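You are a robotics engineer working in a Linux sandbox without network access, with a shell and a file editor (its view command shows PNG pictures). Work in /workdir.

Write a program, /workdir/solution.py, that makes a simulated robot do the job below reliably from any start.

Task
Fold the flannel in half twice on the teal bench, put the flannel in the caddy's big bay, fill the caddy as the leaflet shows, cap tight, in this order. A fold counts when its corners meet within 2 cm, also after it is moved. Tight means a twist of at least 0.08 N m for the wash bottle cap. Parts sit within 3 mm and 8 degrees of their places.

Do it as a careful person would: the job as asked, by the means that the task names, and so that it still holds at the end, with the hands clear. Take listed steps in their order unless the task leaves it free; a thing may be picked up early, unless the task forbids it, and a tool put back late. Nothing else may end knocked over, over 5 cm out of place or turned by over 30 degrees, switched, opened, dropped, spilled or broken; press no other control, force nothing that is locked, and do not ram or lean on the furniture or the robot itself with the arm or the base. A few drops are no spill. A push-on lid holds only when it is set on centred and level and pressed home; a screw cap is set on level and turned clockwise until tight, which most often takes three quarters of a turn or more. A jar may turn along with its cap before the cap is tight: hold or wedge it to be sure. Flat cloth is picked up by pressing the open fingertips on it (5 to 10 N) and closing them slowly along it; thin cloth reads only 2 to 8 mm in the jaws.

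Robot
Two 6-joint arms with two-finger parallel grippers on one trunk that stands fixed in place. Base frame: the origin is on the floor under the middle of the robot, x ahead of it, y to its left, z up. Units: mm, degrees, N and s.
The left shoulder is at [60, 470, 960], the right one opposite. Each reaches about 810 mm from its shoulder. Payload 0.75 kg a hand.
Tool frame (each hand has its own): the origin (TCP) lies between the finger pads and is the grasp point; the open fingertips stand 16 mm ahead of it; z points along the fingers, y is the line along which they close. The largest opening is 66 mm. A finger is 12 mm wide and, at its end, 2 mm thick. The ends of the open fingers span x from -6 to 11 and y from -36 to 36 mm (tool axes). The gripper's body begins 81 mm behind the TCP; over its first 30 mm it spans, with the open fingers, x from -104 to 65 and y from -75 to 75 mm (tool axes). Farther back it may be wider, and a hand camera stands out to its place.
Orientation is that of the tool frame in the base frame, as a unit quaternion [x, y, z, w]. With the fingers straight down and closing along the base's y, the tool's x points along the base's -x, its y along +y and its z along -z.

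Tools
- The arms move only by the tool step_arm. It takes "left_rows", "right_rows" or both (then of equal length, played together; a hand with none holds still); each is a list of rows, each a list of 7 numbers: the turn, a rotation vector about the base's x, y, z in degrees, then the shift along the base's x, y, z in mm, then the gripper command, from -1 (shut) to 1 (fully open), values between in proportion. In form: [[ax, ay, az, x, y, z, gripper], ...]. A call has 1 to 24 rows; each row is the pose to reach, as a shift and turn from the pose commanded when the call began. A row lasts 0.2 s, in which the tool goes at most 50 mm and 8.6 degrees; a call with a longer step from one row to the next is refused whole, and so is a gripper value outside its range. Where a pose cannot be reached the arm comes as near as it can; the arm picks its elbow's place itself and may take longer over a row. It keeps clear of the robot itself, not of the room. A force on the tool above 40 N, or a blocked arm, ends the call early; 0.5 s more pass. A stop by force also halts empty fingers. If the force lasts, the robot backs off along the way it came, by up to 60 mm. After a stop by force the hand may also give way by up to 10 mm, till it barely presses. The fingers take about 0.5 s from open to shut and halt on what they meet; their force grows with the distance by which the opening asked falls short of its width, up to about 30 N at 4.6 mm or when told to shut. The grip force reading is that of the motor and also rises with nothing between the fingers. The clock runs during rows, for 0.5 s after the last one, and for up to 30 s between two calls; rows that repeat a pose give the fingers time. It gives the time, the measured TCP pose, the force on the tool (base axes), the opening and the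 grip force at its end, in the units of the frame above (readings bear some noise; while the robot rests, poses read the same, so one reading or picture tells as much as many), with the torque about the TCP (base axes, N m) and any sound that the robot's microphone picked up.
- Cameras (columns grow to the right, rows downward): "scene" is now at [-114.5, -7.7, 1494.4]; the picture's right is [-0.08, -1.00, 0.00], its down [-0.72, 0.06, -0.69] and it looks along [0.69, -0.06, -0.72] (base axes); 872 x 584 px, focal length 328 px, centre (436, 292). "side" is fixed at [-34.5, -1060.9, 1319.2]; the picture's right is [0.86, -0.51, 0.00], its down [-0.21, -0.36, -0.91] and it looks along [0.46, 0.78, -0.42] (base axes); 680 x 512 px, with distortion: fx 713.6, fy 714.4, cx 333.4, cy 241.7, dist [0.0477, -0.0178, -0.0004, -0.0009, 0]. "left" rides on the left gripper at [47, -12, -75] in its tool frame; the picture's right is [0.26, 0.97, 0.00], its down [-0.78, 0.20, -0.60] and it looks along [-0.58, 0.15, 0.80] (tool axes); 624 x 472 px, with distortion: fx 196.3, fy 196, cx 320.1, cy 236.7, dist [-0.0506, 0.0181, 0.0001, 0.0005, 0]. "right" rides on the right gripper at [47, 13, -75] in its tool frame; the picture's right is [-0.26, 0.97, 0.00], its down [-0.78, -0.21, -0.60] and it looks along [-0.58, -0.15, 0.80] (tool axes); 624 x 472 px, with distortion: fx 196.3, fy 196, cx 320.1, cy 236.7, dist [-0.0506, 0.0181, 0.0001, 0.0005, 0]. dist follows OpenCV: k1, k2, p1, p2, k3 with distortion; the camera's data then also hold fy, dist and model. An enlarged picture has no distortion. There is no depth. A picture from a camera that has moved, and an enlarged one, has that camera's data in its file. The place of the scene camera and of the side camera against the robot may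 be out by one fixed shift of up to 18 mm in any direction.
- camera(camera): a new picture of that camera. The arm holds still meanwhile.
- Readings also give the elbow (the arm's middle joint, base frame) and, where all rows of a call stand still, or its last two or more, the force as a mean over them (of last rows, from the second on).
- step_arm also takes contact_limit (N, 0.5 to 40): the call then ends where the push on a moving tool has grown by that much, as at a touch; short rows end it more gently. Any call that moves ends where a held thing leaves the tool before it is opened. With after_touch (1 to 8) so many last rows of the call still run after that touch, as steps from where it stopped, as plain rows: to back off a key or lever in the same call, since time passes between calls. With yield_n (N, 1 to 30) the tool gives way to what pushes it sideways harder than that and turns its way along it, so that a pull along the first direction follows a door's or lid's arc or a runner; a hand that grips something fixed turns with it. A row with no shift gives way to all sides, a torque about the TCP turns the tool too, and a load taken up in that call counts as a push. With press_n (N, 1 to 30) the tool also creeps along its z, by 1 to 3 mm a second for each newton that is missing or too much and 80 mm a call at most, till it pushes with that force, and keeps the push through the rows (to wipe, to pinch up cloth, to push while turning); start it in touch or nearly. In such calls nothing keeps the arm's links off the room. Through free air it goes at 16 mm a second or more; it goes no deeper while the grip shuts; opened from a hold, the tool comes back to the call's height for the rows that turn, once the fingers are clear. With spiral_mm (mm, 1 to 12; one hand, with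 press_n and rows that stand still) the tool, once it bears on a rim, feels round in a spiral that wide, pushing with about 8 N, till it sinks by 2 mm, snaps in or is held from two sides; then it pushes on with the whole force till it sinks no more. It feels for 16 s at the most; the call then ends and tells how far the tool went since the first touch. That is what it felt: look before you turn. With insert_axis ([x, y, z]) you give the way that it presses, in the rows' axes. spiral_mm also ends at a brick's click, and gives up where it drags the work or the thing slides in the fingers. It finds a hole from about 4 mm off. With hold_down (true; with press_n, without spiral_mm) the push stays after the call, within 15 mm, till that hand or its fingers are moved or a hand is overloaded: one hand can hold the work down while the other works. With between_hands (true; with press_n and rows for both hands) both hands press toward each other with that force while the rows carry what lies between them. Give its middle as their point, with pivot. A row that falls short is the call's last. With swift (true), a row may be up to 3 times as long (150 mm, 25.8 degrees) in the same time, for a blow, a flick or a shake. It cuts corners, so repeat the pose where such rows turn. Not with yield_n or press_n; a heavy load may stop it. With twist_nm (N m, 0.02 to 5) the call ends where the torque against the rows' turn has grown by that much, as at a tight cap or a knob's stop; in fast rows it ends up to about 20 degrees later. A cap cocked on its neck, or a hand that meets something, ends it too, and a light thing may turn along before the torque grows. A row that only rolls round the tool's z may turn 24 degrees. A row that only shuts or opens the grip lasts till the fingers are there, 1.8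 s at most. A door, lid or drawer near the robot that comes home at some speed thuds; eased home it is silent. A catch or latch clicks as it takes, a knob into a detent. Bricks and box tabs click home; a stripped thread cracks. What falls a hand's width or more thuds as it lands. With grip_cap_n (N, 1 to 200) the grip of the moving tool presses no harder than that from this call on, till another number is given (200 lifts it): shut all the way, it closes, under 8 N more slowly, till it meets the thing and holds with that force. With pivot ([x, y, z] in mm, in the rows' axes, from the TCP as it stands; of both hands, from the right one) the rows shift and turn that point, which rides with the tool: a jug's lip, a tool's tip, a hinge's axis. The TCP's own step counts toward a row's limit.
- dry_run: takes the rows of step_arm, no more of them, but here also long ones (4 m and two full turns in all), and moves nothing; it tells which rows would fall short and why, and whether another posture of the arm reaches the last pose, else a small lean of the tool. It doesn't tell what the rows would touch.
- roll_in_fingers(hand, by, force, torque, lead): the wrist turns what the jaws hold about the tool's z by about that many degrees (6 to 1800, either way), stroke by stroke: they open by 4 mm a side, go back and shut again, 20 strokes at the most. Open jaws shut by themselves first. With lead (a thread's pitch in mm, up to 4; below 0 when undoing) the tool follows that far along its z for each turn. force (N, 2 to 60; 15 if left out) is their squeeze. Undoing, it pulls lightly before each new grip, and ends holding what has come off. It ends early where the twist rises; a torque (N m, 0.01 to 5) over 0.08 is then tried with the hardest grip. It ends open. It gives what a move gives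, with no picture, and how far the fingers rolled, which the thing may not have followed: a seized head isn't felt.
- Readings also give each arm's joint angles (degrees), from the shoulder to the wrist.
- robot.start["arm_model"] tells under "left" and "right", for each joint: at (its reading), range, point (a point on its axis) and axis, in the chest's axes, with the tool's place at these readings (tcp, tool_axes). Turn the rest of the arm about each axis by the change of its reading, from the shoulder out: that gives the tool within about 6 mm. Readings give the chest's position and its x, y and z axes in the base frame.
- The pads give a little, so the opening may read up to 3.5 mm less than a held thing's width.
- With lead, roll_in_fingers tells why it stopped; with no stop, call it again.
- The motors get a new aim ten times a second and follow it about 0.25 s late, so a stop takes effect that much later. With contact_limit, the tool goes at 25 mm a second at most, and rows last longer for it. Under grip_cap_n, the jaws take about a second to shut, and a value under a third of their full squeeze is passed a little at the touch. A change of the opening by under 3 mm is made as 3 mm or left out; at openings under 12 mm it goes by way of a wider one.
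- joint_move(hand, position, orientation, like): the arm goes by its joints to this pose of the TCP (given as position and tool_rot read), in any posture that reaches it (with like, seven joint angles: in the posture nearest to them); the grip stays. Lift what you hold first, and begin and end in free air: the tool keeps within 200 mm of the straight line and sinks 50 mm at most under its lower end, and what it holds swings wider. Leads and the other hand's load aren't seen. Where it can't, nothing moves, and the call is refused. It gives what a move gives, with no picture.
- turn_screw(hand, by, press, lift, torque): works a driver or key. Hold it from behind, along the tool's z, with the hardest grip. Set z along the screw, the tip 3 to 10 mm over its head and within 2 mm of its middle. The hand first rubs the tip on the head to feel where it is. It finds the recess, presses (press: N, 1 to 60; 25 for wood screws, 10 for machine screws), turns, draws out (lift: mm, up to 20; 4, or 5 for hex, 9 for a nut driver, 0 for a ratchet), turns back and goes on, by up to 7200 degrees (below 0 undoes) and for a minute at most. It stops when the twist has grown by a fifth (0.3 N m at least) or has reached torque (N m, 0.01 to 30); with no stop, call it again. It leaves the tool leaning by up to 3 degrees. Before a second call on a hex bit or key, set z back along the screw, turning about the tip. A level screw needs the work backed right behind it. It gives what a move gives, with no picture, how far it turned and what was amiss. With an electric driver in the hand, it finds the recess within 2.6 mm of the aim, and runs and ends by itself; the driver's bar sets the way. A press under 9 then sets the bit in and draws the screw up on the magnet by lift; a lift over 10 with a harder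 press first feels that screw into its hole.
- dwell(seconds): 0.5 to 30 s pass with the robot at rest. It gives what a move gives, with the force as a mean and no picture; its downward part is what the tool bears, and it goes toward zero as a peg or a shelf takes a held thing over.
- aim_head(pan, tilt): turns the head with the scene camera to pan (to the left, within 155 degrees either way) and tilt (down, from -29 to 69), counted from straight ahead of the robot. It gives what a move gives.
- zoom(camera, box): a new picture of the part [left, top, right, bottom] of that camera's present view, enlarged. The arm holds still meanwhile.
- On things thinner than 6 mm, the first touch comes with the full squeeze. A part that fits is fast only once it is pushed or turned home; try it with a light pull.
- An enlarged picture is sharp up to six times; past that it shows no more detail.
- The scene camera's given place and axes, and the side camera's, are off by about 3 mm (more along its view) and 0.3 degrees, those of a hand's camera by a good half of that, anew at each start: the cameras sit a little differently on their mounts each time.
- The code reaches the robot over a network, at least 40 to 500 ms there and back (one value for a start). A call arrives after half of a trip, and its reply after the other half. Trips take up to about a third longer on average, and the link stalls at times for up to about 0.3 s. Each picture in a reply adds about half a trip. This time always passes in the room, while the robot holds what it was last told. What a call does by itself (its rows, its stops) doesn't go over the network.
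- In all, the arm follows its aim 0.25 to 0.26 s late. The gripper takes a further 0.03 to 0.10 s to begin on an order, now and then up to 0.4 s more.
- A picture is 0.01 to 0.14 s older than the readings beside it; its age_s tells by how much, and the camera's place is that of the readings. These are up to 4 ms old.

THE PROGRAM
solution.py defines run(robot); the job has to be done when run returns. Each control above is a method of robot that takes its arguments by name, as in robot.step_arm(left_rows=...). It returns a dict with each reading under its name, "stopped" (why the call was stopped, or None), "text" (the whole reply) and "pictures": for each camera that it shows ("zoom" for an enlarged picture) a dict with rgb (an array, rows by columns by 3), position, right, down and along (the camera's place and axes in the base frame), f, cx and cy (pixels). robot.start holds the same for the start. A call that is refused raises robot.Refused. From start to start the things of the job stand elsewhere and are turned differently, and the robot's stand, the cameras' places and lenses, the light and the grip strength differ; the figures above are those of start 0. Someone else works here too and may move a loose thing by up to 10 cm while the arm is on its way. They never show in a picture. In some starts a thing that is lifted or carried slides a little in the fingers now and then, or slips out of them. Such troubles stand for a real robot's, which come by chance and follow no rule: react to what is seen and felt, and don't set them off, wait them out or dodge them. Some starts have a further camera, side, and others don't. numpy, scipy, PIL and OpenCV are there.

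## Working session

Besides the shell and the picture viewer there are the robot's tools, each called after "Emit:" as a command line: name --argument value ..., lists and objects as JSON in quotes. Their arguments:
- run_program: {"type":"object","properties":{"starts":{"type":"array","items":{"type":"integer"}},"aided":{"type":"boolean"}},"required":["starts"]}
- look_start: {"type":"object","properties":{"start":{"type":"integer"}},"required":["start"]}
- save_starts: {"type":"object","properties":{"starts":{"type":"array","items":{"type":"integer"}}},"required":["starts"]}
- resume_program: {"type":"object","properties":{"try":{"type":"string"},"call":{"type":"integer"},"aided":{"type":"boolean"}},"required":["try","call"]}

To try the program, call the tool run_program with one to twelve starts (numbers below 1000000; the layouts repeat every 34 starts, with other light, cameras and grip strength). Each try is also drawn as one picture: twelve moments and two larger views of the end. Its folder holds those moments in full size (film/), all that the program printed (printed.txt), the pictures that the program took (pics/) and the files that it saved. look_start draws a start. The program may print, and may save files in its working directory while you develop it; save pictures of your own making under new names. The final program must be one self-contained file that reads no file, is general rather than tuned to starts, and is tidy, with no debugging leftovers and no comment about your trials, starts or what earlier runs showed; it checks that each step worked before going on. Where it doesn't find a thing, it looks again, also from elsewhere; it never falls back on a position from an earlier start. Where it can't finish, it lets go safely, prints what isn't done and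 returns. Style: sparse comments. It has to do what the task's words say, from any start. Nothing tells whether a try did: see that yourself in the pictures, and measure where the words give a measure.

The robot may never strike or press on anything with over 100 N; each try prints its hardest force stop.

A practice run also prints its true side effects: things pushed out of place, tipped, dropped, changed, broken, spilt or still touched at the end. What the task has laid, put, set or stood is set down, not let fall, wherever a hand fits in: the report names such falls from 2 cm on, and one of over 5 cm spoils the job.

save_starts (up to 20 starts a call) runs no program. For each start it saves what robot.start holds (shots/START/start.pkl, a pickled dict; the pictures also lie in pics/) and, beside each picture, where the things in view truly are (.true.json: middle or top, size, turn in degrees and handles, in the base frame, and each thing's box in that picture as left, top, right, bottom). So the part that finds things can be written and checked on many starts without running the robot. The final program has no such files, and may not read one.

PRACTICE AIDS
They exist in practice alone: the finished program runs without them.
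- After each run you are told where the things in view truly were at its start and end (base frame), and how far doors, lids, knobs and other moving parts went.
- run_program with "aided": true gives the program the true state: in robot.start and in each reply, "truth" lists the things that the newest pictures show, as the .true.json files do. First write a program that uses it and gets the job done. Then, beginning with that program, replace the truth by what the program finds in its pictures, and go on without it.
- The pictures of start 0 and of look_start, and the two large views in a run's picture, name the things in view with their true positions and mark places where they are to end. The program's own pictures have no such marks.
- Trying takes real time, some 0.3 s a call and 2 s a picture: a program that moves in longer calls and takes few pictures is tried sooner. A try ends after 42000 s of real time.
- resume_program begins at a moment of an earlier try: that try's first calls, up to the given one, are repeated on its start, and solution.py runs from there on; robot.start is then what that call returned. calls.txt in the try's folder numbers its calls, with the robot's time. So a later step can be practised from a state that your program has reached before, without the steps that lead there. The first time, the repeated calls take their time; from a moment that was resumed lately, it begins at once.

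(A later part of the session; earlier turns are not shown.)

View /workdir/tmp/a.png

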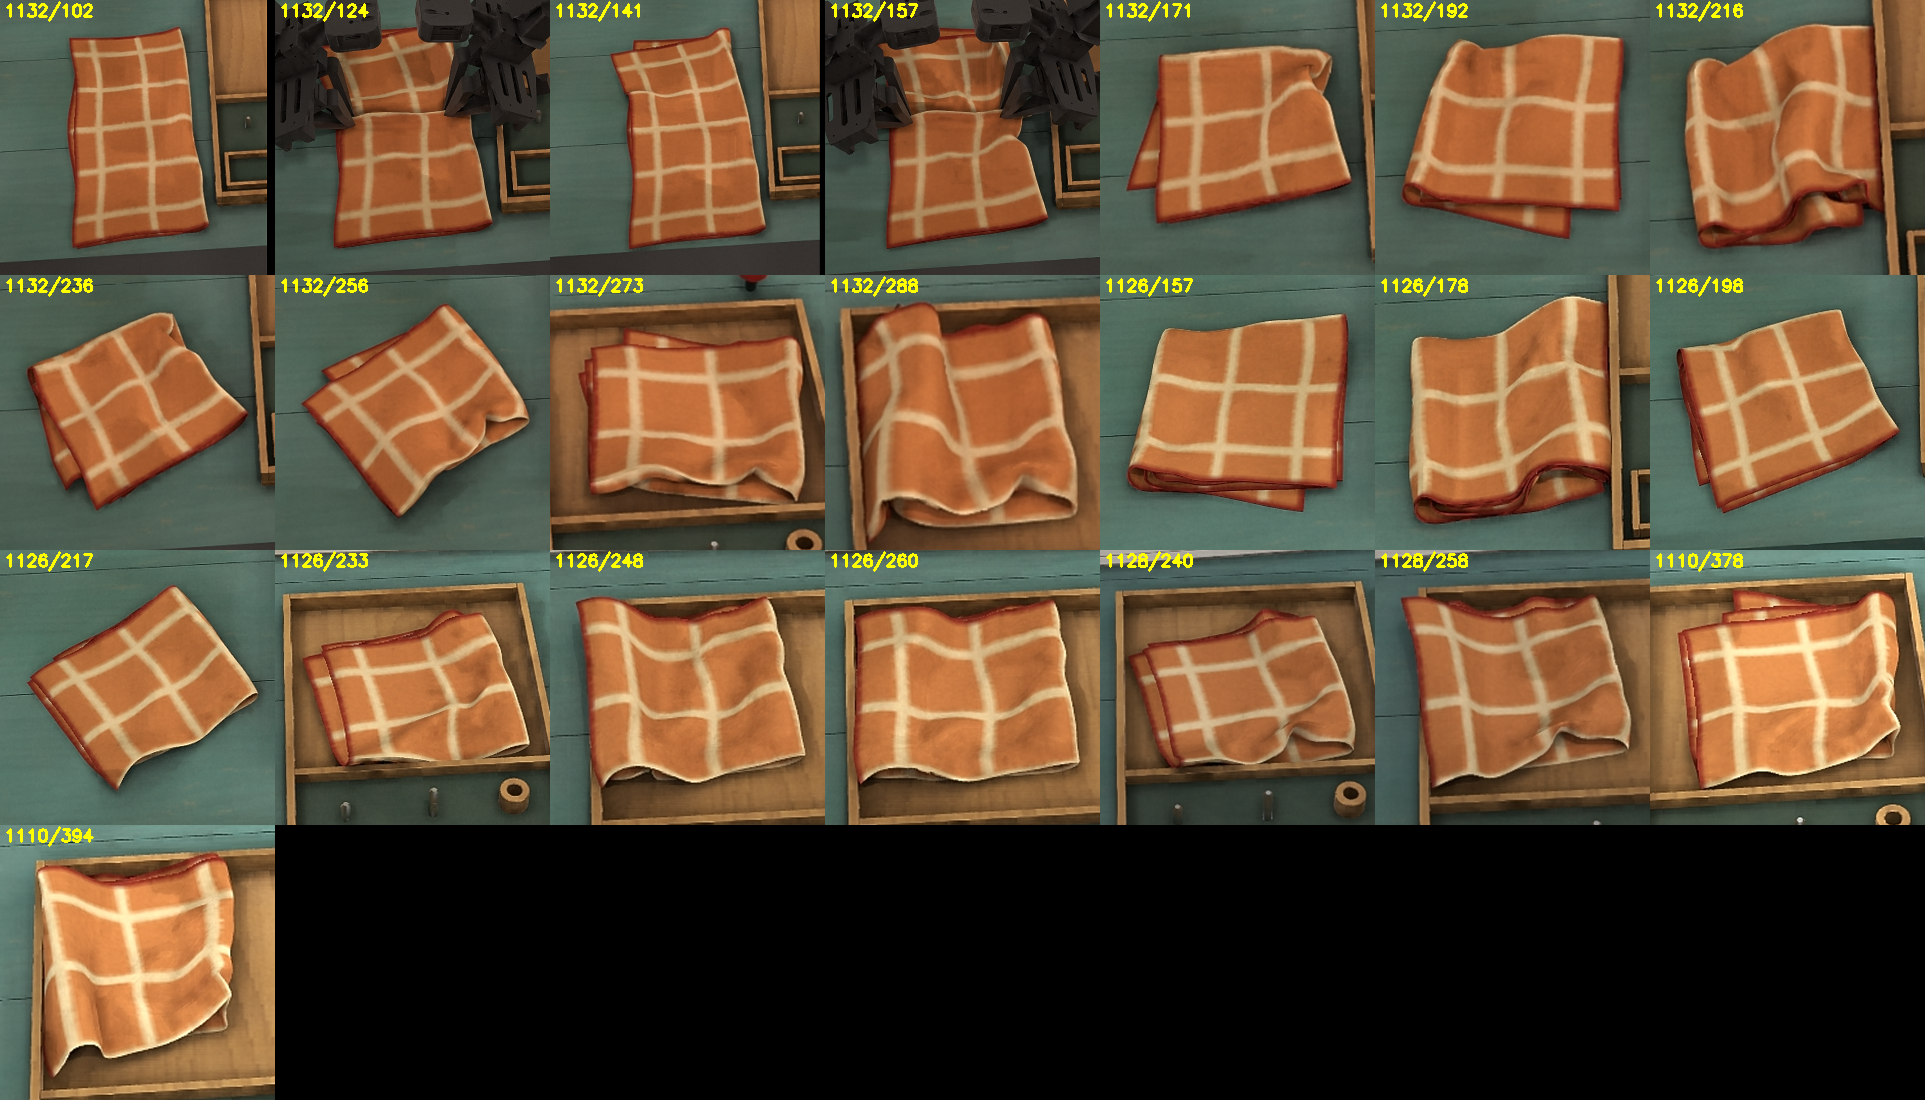

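```bash
cd /workdir && wc -l src/*.py && cat src/q_fold.py
```

```text
   238 src/a_geom.py
   333 src/b_arm.py
   224 src/c_fit.py
   238 src/d_shapes.py
    82 src/e_room.py
    87 src/f_flannel.py
   111 src/m_bench.py
   475 src/p_parts.py
   477 src/q_fold.py
    31 src/y_job.py
     3 src/z_main.py
  2299 total
# ---------------------------------------------------------------- folding

# For so many layers: the jaws' opening when they are set on the cloth, their push, down to what opening they push,
# and how far from the left and the right edge they stand.
PINCHES = {1: (38, 6, 0, 20, 14), 2: (50, 18, 21, 24, 27)}
SQUARED = 117  # from the second crease to a wall, when the ends of all layers bear against it


def tip_pose(arm, p, yaw=0.0, width=0.0, lean=10.0, dip=0.0):
    """The hand turned to the other one, jaws along yaw, its nearer fingertip at p (z from the bench).
    It leans further, and then tips forward, as far as its reach demands."""
    side = np.sign(arm.shoulder[1])
    for total in np.arange(lean, 85):
        over = min(total, max(lean, 35))
        R = rot(np.cross(toward(yaw), UP) * (dip + total - over) * DEG) @ hand_pose(p, yaw - 90 * side, over)[:3, :3]
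        T = pose(p + UP * (BENCH + 6 * np.sin(over * DEG)), R) @ pose((-4, side * width / 2, -TIP))
        if arm.stretch(T) < -8:
            break
    return T


def level_pose(arm, p, facing, lean=0.0, lean_to=None, dip=0.0, width=0.0):
    """The middle between the fingertips at p (z from the bench), or with a width the right one, which dips under the other.
    The hand leans further if its reach demands."""
    for lean in np.arange(lean, 60, 0.5):
        R = rot(toward(facing) * dip * DEG) @ hand_pose(p, facing, lean, lean_to)[:3, :3]
        T = pose(p + UP * (BENCH + 6 * np.sin(lean * DEG)), R) @ pose((-4, width / 2, -TIP))
        if arm.stretch(T) < -10:
            break
    return T


def above(p, height):
    return np.asarray(p) * (1, 1, 0) + height * UP


class Folding(Parts):
    """Folds the flannel with both hands beside the caddy, and brings it into the bay."""

    def flannel(self):
        """With the hands out of the way: the outline of the flannel on the bench."""
        self.park_both()
        low, high = self.caddy[:3, 3] + vec(-240, 60, 0), self.caddy[:3, 3] + vec(260, 700, 0)
        view = self.scene(box_corners(low, high))
        view.hide(apply(self.caddy, box_corners((-165, -103, 0), (165, 103, RIM))), 2)
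        view.hide(apply(self.leaflet, PAGE * (1, 1, 0.94) + 18 * UP), 0)
        points = flannel_points(view, low, high, 2)
        if len(points) < 8000:
            raise Trouble("the flannel was not found")
        outline = Outline(points if len(points) > 70000 else flannel_points(view, low, high, 5))
        note('outline', outline.corners[:, :2].round().tolist(), 2 * outline.half[:2], outline.yaw); cloth_note(self, view, 'flannel', seen=outline.corners)  #dev
        return outline

    # Hands on the cloth

    def poses(self, points, yaw=0.0, leans=(26, 38), **shape):
        """Poses for the hands at these points. Close together they lean apart."""
        poses = {arm: tip_pose(arm, p, yaw, **shape) for arm, p in points.items()}
        if len(points) == 2 and norm(points[self.left] - points[self.right]) < 200:
            left, right = leans
            poses[self.right] = tip_pose(self.right, points[self.right], yaw, lean=right, **shape)
            lean = np.degrees(np.arcsin(poses[self.right][:3, 2] @ toward(yaw + 90)))
            poses[self.left] = tip_pose(self.left, points[self.left], yaw, lean=left + max(right - lean, -6), **shape)
        return poses

    def move(self, stops, speed, yaw=0.0, trim=False, arms=None, **shape):
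        poses = [self.poses(points, yaw, **shape) for points in stops]
        go({arm: [P[arm] for P in poses] for arm in arms or stops[0]}, speed=speed, width=shape.get("width"), trim=trim)

    def hover(self, points, yaw=0.0, **shape):
        for arm, T in self.poses(points, yaw, **shape).items():
            self.travel(T, arm=arm, width=shape.get("width", 0))

    def press(self, arms, drop, force, tries=5):
        """Lowers the hands by drop and presses down with about this force, until they are raised again."""
        free = {arm: np.clip(arm.value("wrist_force")[2], 1.5, 6) for arm in arms}
        more = dict.fromkeys(arms, force)
        for lower in [drop] + [0] * (tries - 1):
            for arm in more:
                arm.push += more[arm]
            if lower:
                go({arm: [shifted(arm.aim, -UP * lower)] for arm in more}, speed=30)
            else:
                play({arm: ([arm.holding(arm.goal)], arm.grip) for arm in more})
            short = {arm: force + free[arm] - arm.value("wrist_force")[2] for arm in more}
            note('  press', [(a.side, '%.1f push %.1f f %.1f' % (tip_height(a), a.push, force - short[a]), a.value('wrist_force')[:2]) for a in more])  #dev
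            more = {arm: max(min(short[arm], force), (580 / norm((arm.aim[:3, 3] - arm.shoulder)[:2])) ** 2)
                    for arm in more if short[arm] > force / 5}
            if not more:
                break

    def tow(self, arm, spot, shift):
        """Pulls the flannel along by a spot near its leading edge, under the shut fingertips."""
        T = hand_pose(above(spot, BENCH + 2), heading(shift), 20) @ pose((-4, 0, -TIP))
        self.travel(shifted(T, 40 * UP), arm=arm, width=0)
        arm.go(shifted(T, 10 * UP), speed=80)
        self.press([arm], 10, 8)
        arm.go(shifted(arm.aim, shift), speed=40)
        note('  towed', shift, arm.value('wrist_force'), tip_height(arm))  #dev
        arm.go(shifted(arm.aim, 50 * UP), speed=80)

    def slide(self, outline, end, spots, **shape):
        """Drags the flannel to this pose under the shut fingertips, set on these spots of it, without swinging it out."""
        def least(T):
            return apply(T, SQUARE * outline.half).min(0) * vec(1, 1, 0)

        def at(T, height):
            return {arm: above(apply(T, spot), height) for arm, spot in spots.items()}

        change = gap(end, outline.T)
        bound = np.minimum(least(outline.T), least(end))
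        path = [nudged(outline.T, change * s) for s in np.linspace(0, 1, int(norm(change * vec(1, 1, 0, 0, 0, 190)) / 25) + 2)]
        path = [shifted(T, np.maximum(bound - least(T), 0)) for T in path]
        self.hover(at(path[0], 40), **shape)
        self.move([at(path[0], 12)], 80, **shape)
        self.press(spots, 11, 5)
        self.move([at(T, 1) for T in path[1:]], 70, **shape)
        note('  slid', [(a.side, a.value('wrist_force')) for a in spots])  #dev
        self.move([at(path[-1], 50)], 80, **shape)

    def gather(self, arms, force, width=0):
        """Shuts the pressing fingers slowly. From this width on they only brush the cloth."""
        for _ in range(4):
            try:
                set_widths(arms, width, int((arms[0].width - width) / 8) + 1)
                break
            except Stopped:
                if max(arm.width for arm in arms) < width + 5:
                    break
                for arm in arms:
                    arm.grip = arm.grip_for(arm.width)
                self.press(arms, 0, force)
        if width:
            cloth_note(self, self.scene(widened(self.left.aim[None, :3, 3], 160)), 'gathered')  #dev
            for arm in arms:
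                arm.push = 0.0
            with suppress(Stopped):
                go({arm: [shifted(arm.T, UP)] for arm in arms}, speed=30)
            note('  raised', [round(tip_height(a), 1) for a in arms], [round(a.value('wrist_force')[2]) for a in arms])  #dev
        for _ in range(2):
            with suppress(Stopped):
                return set_widths(arms, 0, int(arms[0].width / 8) + 1)

    def pleated(self, outline):
        """Whether the pinch has drawn in one layer's corner. The left hand sees the far end, and the head the near one."""
        low, high = outline.corners.min(0) - vec(20, 0, 0), outline.corners.max(0) + vec(20, 50, 0)
        for end, view in ((1, self.left.look()), (-1, self.scene(box_corners(low, high)))):
            before, now = (stray_corner(points, outline.T, end)[0] for points in (outline.points, flannel_points(view, low, high, 3)))
            note('  stray', end, before, now); keep_view(view, what='stray')  #dev
            if now > max(20, before + 12):
                return True
        return False

    def smooth_out(self):
        """Lets go of a ridge, spreads it flat under the opening fingertips, and pulls a pleat out by its corner."""
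        with suppress(Stopped):
            set_widths(self.hands, 26, 3)
        self.press(self.hands, 0, 8)
        for _ in range(3):
            with suppress(Stopped):
                set_widths(self.hands, OPEN, 6)
                break
        go({arm: [shifted(arm.T, 35 * UP)] for arm in self.hands}, speed=50)
        for _ in range(3):
            outline = self.flannel()
            short, corner = max((stray_corner(outline.points, outline.T, end) for end in (1, -1)), key=lambda stray: stray[0])
            note('  pleat', short, corner)  #dev
            if short < 20:
                break
            out = vec(np.sign(corner[0]), 1, 0)
            spot, pull = corner - 12 * out, out * (short + 20, -6, 0)
            if apply(outline.T, spot + pull)[0] < self.area[0] - 205:  # too near the bench's edge
                spot, pull = vec(125, 0, 0), vec(50, 8, 0)
            self.slide(outline, outline.T @ pose(pull), {self.left: spot})

    # The folds

    def pinch_middle(self, outline, layers):
        """Pinches up a ridge across the flannel's middle, with all its layers. Returns the two points that are held,
        or None if the flannel has to be looked at anew."""
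        yaw, ahead, missing = outline.yaw, toward(outline.yaw), self.hands
        local = apply(inv(outline.T), outline.points)
        across = local[np.abs(local[:, 0]) < 22, 1]
        width, force, ridge, left, right = PINCHES[layers]
        spots = [(0, y, 1.5 * layers) for y in (across.max() - left, across.min() + right)]
        points = dict(zip(self.hands, apply(outline.T, spots)))

        def at(height):
            return {arm: above(p - ahead * width / 2, height) for arm, p in points.items()}

        def holds(arm):
            note('  ridge', arm.side, arm.width)  #dev
            return 2.5 < arm.width < 8.7 if layers > 1 and arm is self.left else 1.1 < arm.width < 12

        self.hover(at(35), yaw, width=width)
        for attempt in range(4):
            self.move([at(20)], 50, yaw, True, missing, width=width)
            for arm in missing:
                view = arm.look(widened(points[arm][None], 40))
                seen = line_near(view, points[arm], ahead, 18)
                note('  line', arm.side, seen if seen is None else (seen - points[arm]) @ ahead); keep_view(view, what='line', seen=seen)  #dev
                if seen is None and not (attempt or outline.steady):
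                    return None
                points[arm] = points[arm] if seen is None else seen
            self.move([at(10)], 40, yaw, True, missing, width=width)
            self.press(missing, 9, force + attempt)
            note('  tips', [(a.side, apply(a.T, (4, 0, TIP)) - points[a]) for a in missing])  #dev
            self.gather(missing, force, ridge)
            cloth_note(self, self.scene(widened(outline.corners, 40)), 'pinched')  #dev
            missing = [arm for arm in missing if not holds(arm)]
            if layers > 1 and (missing or self.pleated(outline)):
                return self.smooth_out()
            if not missing:
                return points
            set_widths(missing, width, 2)
        raise Trouble("the flannel could not be pinched up")

    def fold(self, outline, layers):
        """Lifts the flannel by its middle line till both halves hang, and lays it down away from the robot."""
        points = self.pinch_middle(outline, layers)
        if not points:
            return
        apart = norm(points[self.left] - points[self.right])
        x, y = self.place[0], self.place[1] + 32
        x = min(x + 80, self.right.shoulder[0] + np.sqrt(700 ** 2 - (y - self.right.shoulder[1]) ** 2))

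        def at(back, height):
            return {self.left: vec(x - back, y + apart, height), self.right: vec(x - back, y, height)}

        self.move([{arm: above(p, height) for arm, p in points.items()} for height in (60, 160)], 80, outline.yaw)
        cloth_note(self, self.scene(widened(outline.corners, 40)), 'lifted')  #dev
        self.move([at(168, 155)], 80)
        checkpoint(self, 'hung%d' % layers)  #dev
        self.move([at(153, 138), at(103, 108), at(55, 64), at(14, 18), at(0, 3 + 3 * layers)], 80)
        set_widths(self.hands, 28, 2)
        self.move([at(-6, 35), at(0, 70)], 60, width=28)
        checkpoint(self, 'fold%d' % layers)  #dev

    @property
    def place(self):
        """Where the middle of the flannel's right edge is to lie for a fold: beside the caddy, as near as the bench allows."""
        return vec(max(self.caddy[0, 3] - 55, 380), self.caddy[1, 3] + 125, 0)

    def right_reach(self, p):
        return norm((p - self.right.shoulder)[:2])

    def next_move(self, outline, layers):
        """Folds the flannel if it lies right for that, or else draws it there. Halved, it has to lie lengthwise."""
        half, crosswise = HALF / layers, layers > 1 and outline.half[0] < outline.half[1]
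        end = flat_pose(self.place[0], self.place[1] + half, -92 * crosswise)
        back = np.clip(305 - min(end[0, 3], outline.T[0, 3] + 99 * crosswise), -110, 0)
        spots = [(back, 120, 0), (back, -125, 0)] if layers == 1 else [(115, 20, 0), (back, -10, 0)]
        spots = dict(zip(self.hands, apply(flat_pose(0, 0, 90 * crosswise, 0), spots)))
        room = outline.corners[1:3, 1].min() - self.place[1] + 5
        pinch = apply(outline.T, (0, -half, 0))
        if self.right_reach(apply(outline.T, spots[self.right])) > 705 and room > 15:
            self.tow(self.left, apply(outline.T, (np.clip(6 * outline.yaw, -50, 90), 22 - outline.half[1], 0)), toward(-90) * room)
        elif crosswise or abs(outline.yaw) > 10 or pinch[0] < 345 or self.right_reach(pinch) > max(self.right_reach(self.place) + 12, 640):
            self.slide(outline, end, spots)
        else:
            checkpoint(self, 'placed%d' % layers)  #dev
            self.fold(outline, layers)

    def fold_twice(self):
        """Looks at the flannel before each move, and goes by the size that it has."""
        corners = 0
        for _ in range(18):
            outline = self.flannel()
            outline.steady, corners = norm(outline.corners - corners) < 12, outline.corners.copy()
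            try:
                if outline.measures(HALF, HALF, 36):
                    return self.square_up()
                if outline.measures(2 * HALF, 2 * HALF + 8, 30):
                    outline.complete()
                    self.next_move(outline, 1)
                elif outline.measures(HALF, 2 * HALF, 32):
                    self.next_move(outline, 2)
                else:
                    raise Trouble("the flannel does not lie flat and square")
            except Stopped:
                self.let_be()
        raise Trouble("the flannel could not be folded")

    # The folded packet

    @property
    def bay(self):
        return self.caddy @ pose(above(BAY, 0))

    def packet(self):
        """With the hands out of the way: the outline of the folded flannel, in the bay or beside it.
        Its high points are where it would lie if it had ridden up a wall."""
        self.park_both()
        low, high = self.bay[:3, 3] + vec(-300, -115, 0), self.bay[:3, 3] + vec(135, 450, 0)
        view = self.scene(box_corners(low, high))
        points = flannel_points(view, low, high, 12, 0.65)
        if len(points) < 8000:
            raise Trouble("the flannel was not found")
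        outline, pixels = Outline(points), view.project(points + 12 * UP)
        outline.high, red = view.on_plane(pixels, BENCH + BAY[2] + 19), view.pick(redness(view), pixels)
        view.hide(np.r_[points[::40], points[::40] + 30 * UP], 8)
        self.follow_caddy(view)
        if outline.T[1, 3] > self.bay[1, 3] + 97:
            outline.turn_to_hems(red)
        note('packet', apply(inv(self.bay), outline.corners)[:, :2].round().tolist(), 2 * outline.half[:2], outline.yaw, 45.0); cloth_note(self, view, 'packet', seen=outline.corners)  #dev
        return outline

    def line_up(self, outline, end, within):
        """Slides and turns the packet toward end, by about a quarter turn at the most. False if it lies there."""
        miss = gap(end, outline.T)[[0, 1, 5]] / (1, 1, DEG)
        if (np.abs(miss) < within).all():
            return False
        turn = miss[2] * (1.11 if abs(miss[2]) < 108 else 0.6)
        way, aside = toward(80 - turn / 2 - outline.yaw), toward(90 - outline.yaw)
        left, right = (size * way / np.abs(way).max() for size in (51, -43))
        right = right + aside * max(self.caddy[1, 3] + 150 - apply(outline.T, right)[1], 0)
        self.slide(outline, flat_pose(*end[:2, 3], outline.yaw + turn), {self.left: left, self.right: right}, leans=(36, 33))
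        return True

    def set_on(self, arm, T, width, force=6):
        """Sets the fingertips down from above, and presses."""
        self.travel(shifted(T, 50 * UP), arm=arm, width=width)
        arm.go(shifted(T, 17 * UP), speed=80, trim=True)
        self.press([arm], 17, force, force - 1)

    def knock_up(self, outline, wall):
        """The left hand holds the packet by its second crease. In turns, the right fingertips push its open side in,
        and both take it along till the ends of all layers stand against the wall."""
        left, right = self.hands
        start = outline.folded_corner()
        side = apply(inv(start), outline.points)[:, 0].max()
        narrow, along = min(124, side - 40), apply(inv(wall) @ start, (120, 0, 0))[0]
        near, away = (wall @ flat_pose(along, -length, 4, 0) @ pose((-120, 0, 0)) for length in (SQUARED, SQUARED + 42))
        stops = [(start, narrow), (start, narrow + 10), (near, narrow + 8), (away, narrow + 8)]
        stops += [(away, narrow - 2), (away, narrow + 8), (near, narrow + 6)]

        def hold(T):
            return level_pose(left, above(apply(T, (84, 38, 0)), 3), heading(T[:3, 1]) + 6, 28)

        def finger(T, width, height=0):
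            p = np.minimum(apply(inv(wall) @ T, (width + 3, 112, 0)), (np.inf, -28, 0))
            return tip_pose(right, above(apply(wall, p), height), lean=25, dip=10)

        note('  knock', side, *(inv(wall) @ start)[:2, 3])  #dev
        self.set_on(left, hold(start), 66)
        self.set_on(right, finger(start, side + 10), 0, 2)
        go({left: [hold(T) for T, _ in stops], right: [finger(*stop) for stop in stops]}, speed=30)
        cloth_note(self, self.scene(widened(outline.corners, 90)), 'sided')  #dev
        right.go(finger(near, narrow + 32, 4), finger(near, narrow + 46, 50), speed=50)

    def square_up(self):
        """Brings the packet's corners together on the bench, against the caddy's wall."""
        knocks = 0
        for _ in range(9):
            outline = self.packet()
            wall = self.caddy @ flat_pose(0, 103, 180, 0)
            if knocks and outline.creases_from(wall)[1] < 143 + 5 * knocks:
                note('squared', outline.creases_from(wall)[1]); checkpoint(self, 'squared')  #dev
                return
            with suppress(Stopped):
                if not self.line_up(outline, flat_pose(max(wall[0, 3] - 60, 400), wall[1, 3] + 106, 180), (25, 40, 15)):
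                    checkpoint(self, 'turned')  #dev
                    self.knock_up(outline, wall)
                    knocks += 1
            self.let_be()
        raise Trouble("the flannel's corners could not be brought together")

    # Into the bay

    def scoop(self, outline, aside):
        """One finger goes under the second crease, nearly flat and so far from its middle, and the other one closes on it.
        The packet is hauled if they hold it."""
        crease = outline.folded_corner(0)

        def at(hand, inward, height, width):
            p = above(apply(crease, (68 + aside, inward, 0)), height)
            return level_pose(hand, p, outline.yaw, 6, outline.yaw + 5, 30, width)

        first, *stops = (-14, 0, OPEN), (4, 0, OPEN), (20, 8, 36), (24, 10, 0)
        left_steeper = at(self.left, *first)[2, 2] < at(self.right, *first)[2, 2]
        arm = self.left if left_steeper and self.right_reach(outline.T[:3, 3]) > 718 else self.right
        self.set_on(arm, at(arm, *first), OPEN)
        arm.go(at(arm, *stops[0]), speed=30)
        arm.push = 0.0
        for leg in zip(stops, stops[1:]):
            way = np.linspace(*leg, 7)[1:]
            arm.follow([at(arm, *stop) for stop in way], width=way[:, 2])
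        note('  bite', arm.width)  #dev
        arm.go(at(arm, 50, 50, 0), speed=50)
        note('  crease', arm.width); cloth_note(self, self.scene(widened(outline.corners, 60)), 'scooped')  #dev
        if arm.width > 1.2:
            self.haul(arm, aside / 2)

    def haul(self, arm, aside):
        """Draws the packet over the wall by its raised crease, and lays that down in the bay."""
        for stops in (((-45, 150, 88, 15), (-15, 125, 90, 5), (8, 95, 90, -5), (8, 50, 75, 0)), ((3, 0, 60, 0), (-4, -46, 25, 0), (-4, -60, 12, 0))):
            points = [above(apply(self.bay, (x + aside, y, 0)), height) for x, y, height, _ in stops]
            arm.go(*(level_pose(arm, p, stop[3], 15, arm.bearing(p)) for p, stop in zip(points, stops)), speed=60)
            cloth_note(self, self.scene(widened(points[-1][None] + vec(0, 50, BENCH - 30), 150)), 'hauled')  #dev
        arm.set_width(28, 2)
        arm.go(shifted(arm.aim, 60 * UP), speed=60)

    def drag(self, poses, spot, width):
        """Drags the packet over the bay's floor through these poses, under the open right fingertips set on this spot of it."""
        arm = self.right
        first, *way = (level_pose(arm, above(apply(T, spot), BAY[2] + 3), heading(T[:3, 1]) - 12, 14) for T in poses)
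        self.set_on(arm, first, width, 7)
        for T in way:
            arm.go(T, speed=35)
        cloth_note(self, self.scene(widened(arm.aim[None, :3, 3], 140)), 'dragged')  #dev
        arm.go(shifted(arm.aim, 50 * UP), speed=60)

    def into_corner(self, outline, corner, row):
        """Draws the packet clear of the bay's corner, held this far from its second crease, and squares it there:
        by turns its open side and its ends. The ends come first if a lower layer shows that falls short of the others."""
        start = outline.folded_corner()
        side, ends, _ = apply(inv(start), outline.points).T
        free, short = max(ends.max() + 14, 160), ends[side > side[ends > 70].max() - 8].max()
        stops = [(196, free, 2)]
        if short < min(124, ends.max() - 10):
            stops += [(168, max(short - 16, 95), 2), (168, free, 0)]
        stops += [(132, free, -2), (146, free, -1), (146, 111, 2), (146, 132, 0), (128, 132, -2), (137, SQUARED, 1)]
        note('  knock', free - 14, *(inv(corner) @ start)[:2, 3], 'short', short)  #dev
        self.drag([start] + [corner @ flat_pose(-x, -y, turn, 0) for x, y, turn in stops], (78, row, 0), 66)

    def stroke_down(self, corner, aside):
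        """So far from the far wall, the nearer hand strokes the packet's corners down, and any ruck away from them."""
        arm = self.left if corner[1, 3] > -10 else self.right
        points = [above(apply(corner, (-aside, -y, 0)), BAY[2] + z) for y, z in ((3, 45), (3, 34), (4, 16), (13, 11), (22, 7))]
        first, second, *way = (level_pose(arm, p, arm.bearing(p), 10) for p in points)
        self.travel(first, arm=arm, width=0)
        arm.go(second, speed=40, trim=True)
        arm.go(*way, speed=40, trim=True)
        self.press([arm], 5, 2, 1)
        note('  stroked', arm.side, 180 - tilt_of(arm.T), apply(inv(corner) @ arm.T, (4, 0, TIP)) - (0, 0, BAY[2]))  #dev
        arm.go(shifted(arm.aim, 50 * UP), speed=60)

    def stow(self):
        """Turns the packet's second crease toward the caddy, brings the packet over the wall and squares it in the bay."""
        scoops, knocks, strokes, squared = 0, 0, 0, False
        for _ in range(22):
            outline = self.packet()
            corner, local = self.bay @ pose((92, 97, 0)), apply(inv(self.bay), outline.points)
            middle, (low, high), over = local.mean(0), np.percentile(local, (1, 99), axis=0), local[local[:, 1] < 85]
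            inside = -97 < low[0] < -25 and -99 < low[1] and high[1] < 101 + 2 * knocks
            squared = inside and knocks and (squared or (outline.creases_from(corner) < (147 + 3 * knocks, 129 + 2 * knocks)).all())
            raised = knocks and strokes < 2 and (apply(inv(corner), outline.high) @ vec(1, 2, 0)).max() > -1
            note('  top corner', (apply(inv(corner), outline.high) @ vec(1, 2, 0)).max(), squared)  #dev
            if squared and not raised:
                note('stowed', outline.creases_from(corner), low, high); checkpoint(self, 'stowed')  #dev
                return
            with suppress(Stopped):
                if raised:
                    strokes += 1
                    self.stroke_down(corner, 17 - 3 * strokes)
                elif inside:
                    checkpoint(self, 'inside')  #dev
                    self.into_corner(outline, corner, 42 + 16 * (knocks % 2))
                    knocks += 1
                elif len(over) > 1500:
                    self.drag([self.bay @ pose(middle), self.bay], over.mean(0) - middle, 30)
                elif scoops > 4:
                    break
                elif not self.line_up(outline, flat_pose(max(self.caddy[0, 3] - 85, 350), self.caddy[1, 3] + 228, 32), (18, 12, 12)):
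                    checkpoint(self, 'beside')  #dev
                    scoops += 1
                    self.scoop(outline, 9 * (scoops // 2) * (-1) ** scoops)
            self.let_be()
        raise Trouble("the flannel could not be brought into the bay")

    def let_be(self):
        """Opens the hands that pinch the flannel, close over it, and raises them."""
        for arm in self.hands:
            if arm.width < 20 and arm.aim[2, 3] < BENCH + 130:
                arm.go(shifted(arm.aim, UP * min(BENCH + 42 - arm.aim[2, 3], 0)), speed=50)
                arm.set_width(46, 2)
            self.rise(arm, 80)
```

```bash
cd /workdir && cat src/f_flannel.py && cd dev && cat cn.py && for s in 1124 1125 1126 1127 1128 1129 1130 1131 1132 1133; do echo == $s; python3 cn.py 294_start$s; done
```

```text
# ---------------------------------------------------------------- seeing the flannel

HALF = 151.5
SQUARE = np.array([[-1, 1, 0], [-1, -1, 0], [1, -1, 0], [1, 1, 0]], float)


def redness(view):
    way, strength, _ = tones(view)
    return strength * np.cos(way * DEG)


def flannel_points(view, low, high, height, least=0.45, step=1.0):
    """The points of the bench's plan that the flannel covers within these bounds."""
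    plan = Plan(low, high, step)
    red, valid = plan.warp(view, BENCH + height, redness(view))
    labels, count = ndimage.label(closed(ndimage.binary_opening((red > least) & valid), 7 / step))
    sizes = np.bincount(labels.ravel())[1:]
    points = plan.xy[labels == sizes.argmax() + 1] if count else np.zeros((0, 2))
    return np.c_[points, np.full(len(points), BENCH)]


class Outline:
    """The flannel's outline: its pose, half sizes, and corners from near left round by near right."""

    def __init__(self, points):
        middle, size, turn = cv2.minAreaRect(points[:, :2].astype(np.float32))
        local = apply(inv(flat_pose(*middle, wrap(turn, 90))), points)
        self.points, self.half = points, np.ptp(local, axis=0) / 2
        self.corners, self.steady = points[(local @ SQUARE.T).argmax(0)], False

    @property
    def yaw(self):
        near_left, near_right, far_right, far_left = self.corners
        return heading(far_left + far_right - near_left - near_right + np.cross(near_left + far_left - near_right - far_right, UP))

    @property
    def T(self):
        return flat_pose(*self.corners.mean(0)[:2], self.yaw)

    def measures(self, short, long, within):
        return np.abs(2 * np.sort(self.half[:2]) - (short, long)).max() < within

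    def folded_corner(self, out=45):
        """For the packet: a frame where its creases meet, with x toward the open side and y toward the loose ends.
        The second crease is taken so far out from its middle."""
        x, y, _ = apply(inv(self.T), self.points).T
        return self.T @ pose((x[np.abs(y - 38) < 6].min(), y[np.abs(x - out) < 10].min(), 0))

    def creases_from(self, corner):
        """For the packet with its loose corners at this frame: how far back along its x and y the creases lie."""
        x, y, _ = -apply(inv(corner), self.points).T
        return vec(x[np.abs(y - y.min() - 35) < 8].max(), y[np.abs(x - x.min() - 42) < 8].max())

    def turn_to_hems(self, red):
        """For the packet: renumbers the corners so that the loose ones, where the points' redness shows the hems, come last."""
        def hem(out, along):
            return np.median([red[(np.abs(along - at) < 3) & (out > 40)].max(initial=0) for at in range(-45, 46, 9)])

        x, y, _ = apply(inv(self.T), self.points).T
        quarters = round((45 - heading(np.sign([hem(x, y) - hem(-x, y), hem(y, x) - hem(-y, x)]))) / 90)
        self.corners, self.half[:2] = np.roll(self.corners, quarters, 0), np.roll(self.half[:2], quarters)

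    def complete(self):
        """Makes up, from the other three, a corner of the open flannel whose tip is hidden."""
        excess = self.corners.T @ (1, -1, 1, -1)
        for k in (0, 2):
            if excess @ unit(self.corners[k - 2] - self.corners[k]) > 3:
                self.corners[k] -= excess


def stray_corner(points, T, end):
    """For the halved flannel at T with its open side to the left, at its far (1) or near (-1) end:
    how far the outer one of its two corners falls short of the longer one, and where it lies."""
    local = apply(inv(T), points)
    outer, longer = local[(local @ np.transpose([(0.4 * end, 1, 0), (end, 0.4, 0)])).argmax(0)]
    return abs(longer - outer)[0], outer


def line_near(view, guess, ahead, within):
    """Where a cream line that runs square to ahead passes near guess; None if none shows."""
    steps = np.arange(-within - 8, within + 8.1, 0.5)
    pixels = view.project(guess + steps[:, None, None] * ahead + np.arange(-12, 13)[:, None] * np.cross(UP, ahead))
    red = np.ma.masked_array(view.pick(redness(view), pixels), ~view.sees(pixels, 1))
    profile = np.ma.median(np.ma.masked_less(red, 0.1), 1)
    dips = ndimage.gaussian_filter1d((np.ma.median(profile) - profile).filled(0), 4) * (np.abs(steps) <= within)
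    near = (dips > dips.max() / 2) & (np.abs(steps - steps[dips.argmax()]) < 8)
    return guess + ahead * steps[near].mean() if dips.max() > 0.12 else None
# cn.py RUN_start : call numbers of the scene zooms
import sys,glob,json
d=glob.glob('/workdir/runs/'+sys.argv[1].replace('_','_start'))[0]
z=[l.split()[0] for l in open(d+'/calls.txt') if 'zoom' in l]
print(*['%s=%s'%(f[-13:-10],c) for f,c in zip(sorted(glob.glob(d+'/pics/*_zoom.json')),z) if json.load(open(f))['position'][2]>1400])
== 1124
== 1125
== 1126
== 1127
== 1128
== 1129
== 1130
== 1131
== 1132
== 1133Traceback (most recent call last):
  File "/workdir/dev/cn.py", line 3, in <module>
    d=glob.glob('/workdir/runs/'+sys.argv[1].replace('_','_start'))[0]
      ~~~~~~~~~~~~~~~~~~~~~~~~~~~~~~~~~~~~~~~~~~~~~~~~~~~~~~~~~~~~~^^^
IndexError: list index out of range
Traceback (most recent call last):
  File "/workdir/dev/cn.py", line 3, in <module>
    d=glob.glob('/workdir/runs/'+sys.argv[1].replace('_','_start'))[0]
      ~~~~~~~~~~~~~~~~~~~~~~~~~~~~~~~~~~~~~~~~~~~~~~~~~~~~~~~~~~~~~^^^
IndexError: list index out of range
Traceback (most recent call last):
  File "/workdir/dev/cn.py", line 3, in <module>
    d=glob.glob('/workdir/runs/'+sys.argv[1].replace('_','_start'))[0]
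      ~~~~~~~~~~~~~~~~~~~~~~~~~~~~~~~~~~~~~~~~~~~~~~~~~~~~~~~~~~~~~^^^
IndexError: list index out of range
Traceback (most recent call last):
  File "/workdir/dev/cn.py", line 3, in <module>
    d=glob.glob('/workdir/runs/'+sys.argv[1].replace('_','_start'))[0]
      ~~~~~~~~~~~~~~~~~~~~~~~~~~~~~~~~~~~~~~~~~~~~~~~~~~~~~~~~~~~~~^^^
IndexError: list index out of range
Traceback (most recent call last):
  File "/workdir/dev/cn.py", line 3, in <module>
    d=glob.glob('/workdir/runs/'+sys.argv[1].replace('_','_start'))[0]
      ~~~~~~~~~~~~~~~~~~~~~~~~~~~~~~~~~~~~~~~~~~~~~~~~~~~~~~~~~~~~~^^^
IndexError: list index out of range
Traceback (most recent call last):
  File "/workdir/dev/cn.py", line 3, in <module>
    d=glob.glob('/workdir/runs/'+sys.argv[1].replace('_','_start'))[0]
      ~~~~~~~~~~~~~~~~~~~~~~~~~~~~~~~~~~~~~~~~~~~~~~~~~~~~~~~~~~~~~^^^
IndexError: list index out of range
Traceback (most recent call last):
  File "/workdir/dev/cn.py", line 3, in <module>
    d=glob.glob('/workdir/runs/'+sys.argv[1].replace('_','_start'))[0]
      ~~~~~~~~~~~~~~~~~~~~~~~~~~~~~~~~~~~~~~~~~~~~~~~~~~~~~~~~~~~~~^^^
IndexError: list index out of range
Traceback (most recent call last):
  File "/workdir/dev/cn.py", line 3, in <module>
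    d=glob.glob('/workdir/runs/'+sys.argv[1].replace('_','_start'))[0]
      ~~~~~~~~~~~~~~~~~~~~~~~~~~~~~~~~~~~~~~~~~~~~~~~~~~~~~~~~~~~~~^^^
IndexError: list index out of range
Traceback (most recent call last):
  File "/workdir/dev/cn.py", line 3, in <module>
    d=glob.glob('/workdir/runs/'+sys.argv[1].replace('_','_start'))[0]
      ~~~~~~~~~~~~~~~~~~~~~~~~~~~~~~~~~~~~~~~~~~~~~~~~~~~~~~~~~~~~~^^^
IndexError: list index out of range
Traceback (most recent call last):
  File "/workdir/dev/cn.py", line 3, in <module>
    d=glob.glob('/workdir/runs/'+sys.argv[1].replace('_','_start'))[0]
      ~~~~~~~~~~~~~~~~~~~~~~~~~~~~~~~~~~~~~~~~~~~~~~~~~~~~~~~~~~~~~^^^
IndexError: list index out of range
```

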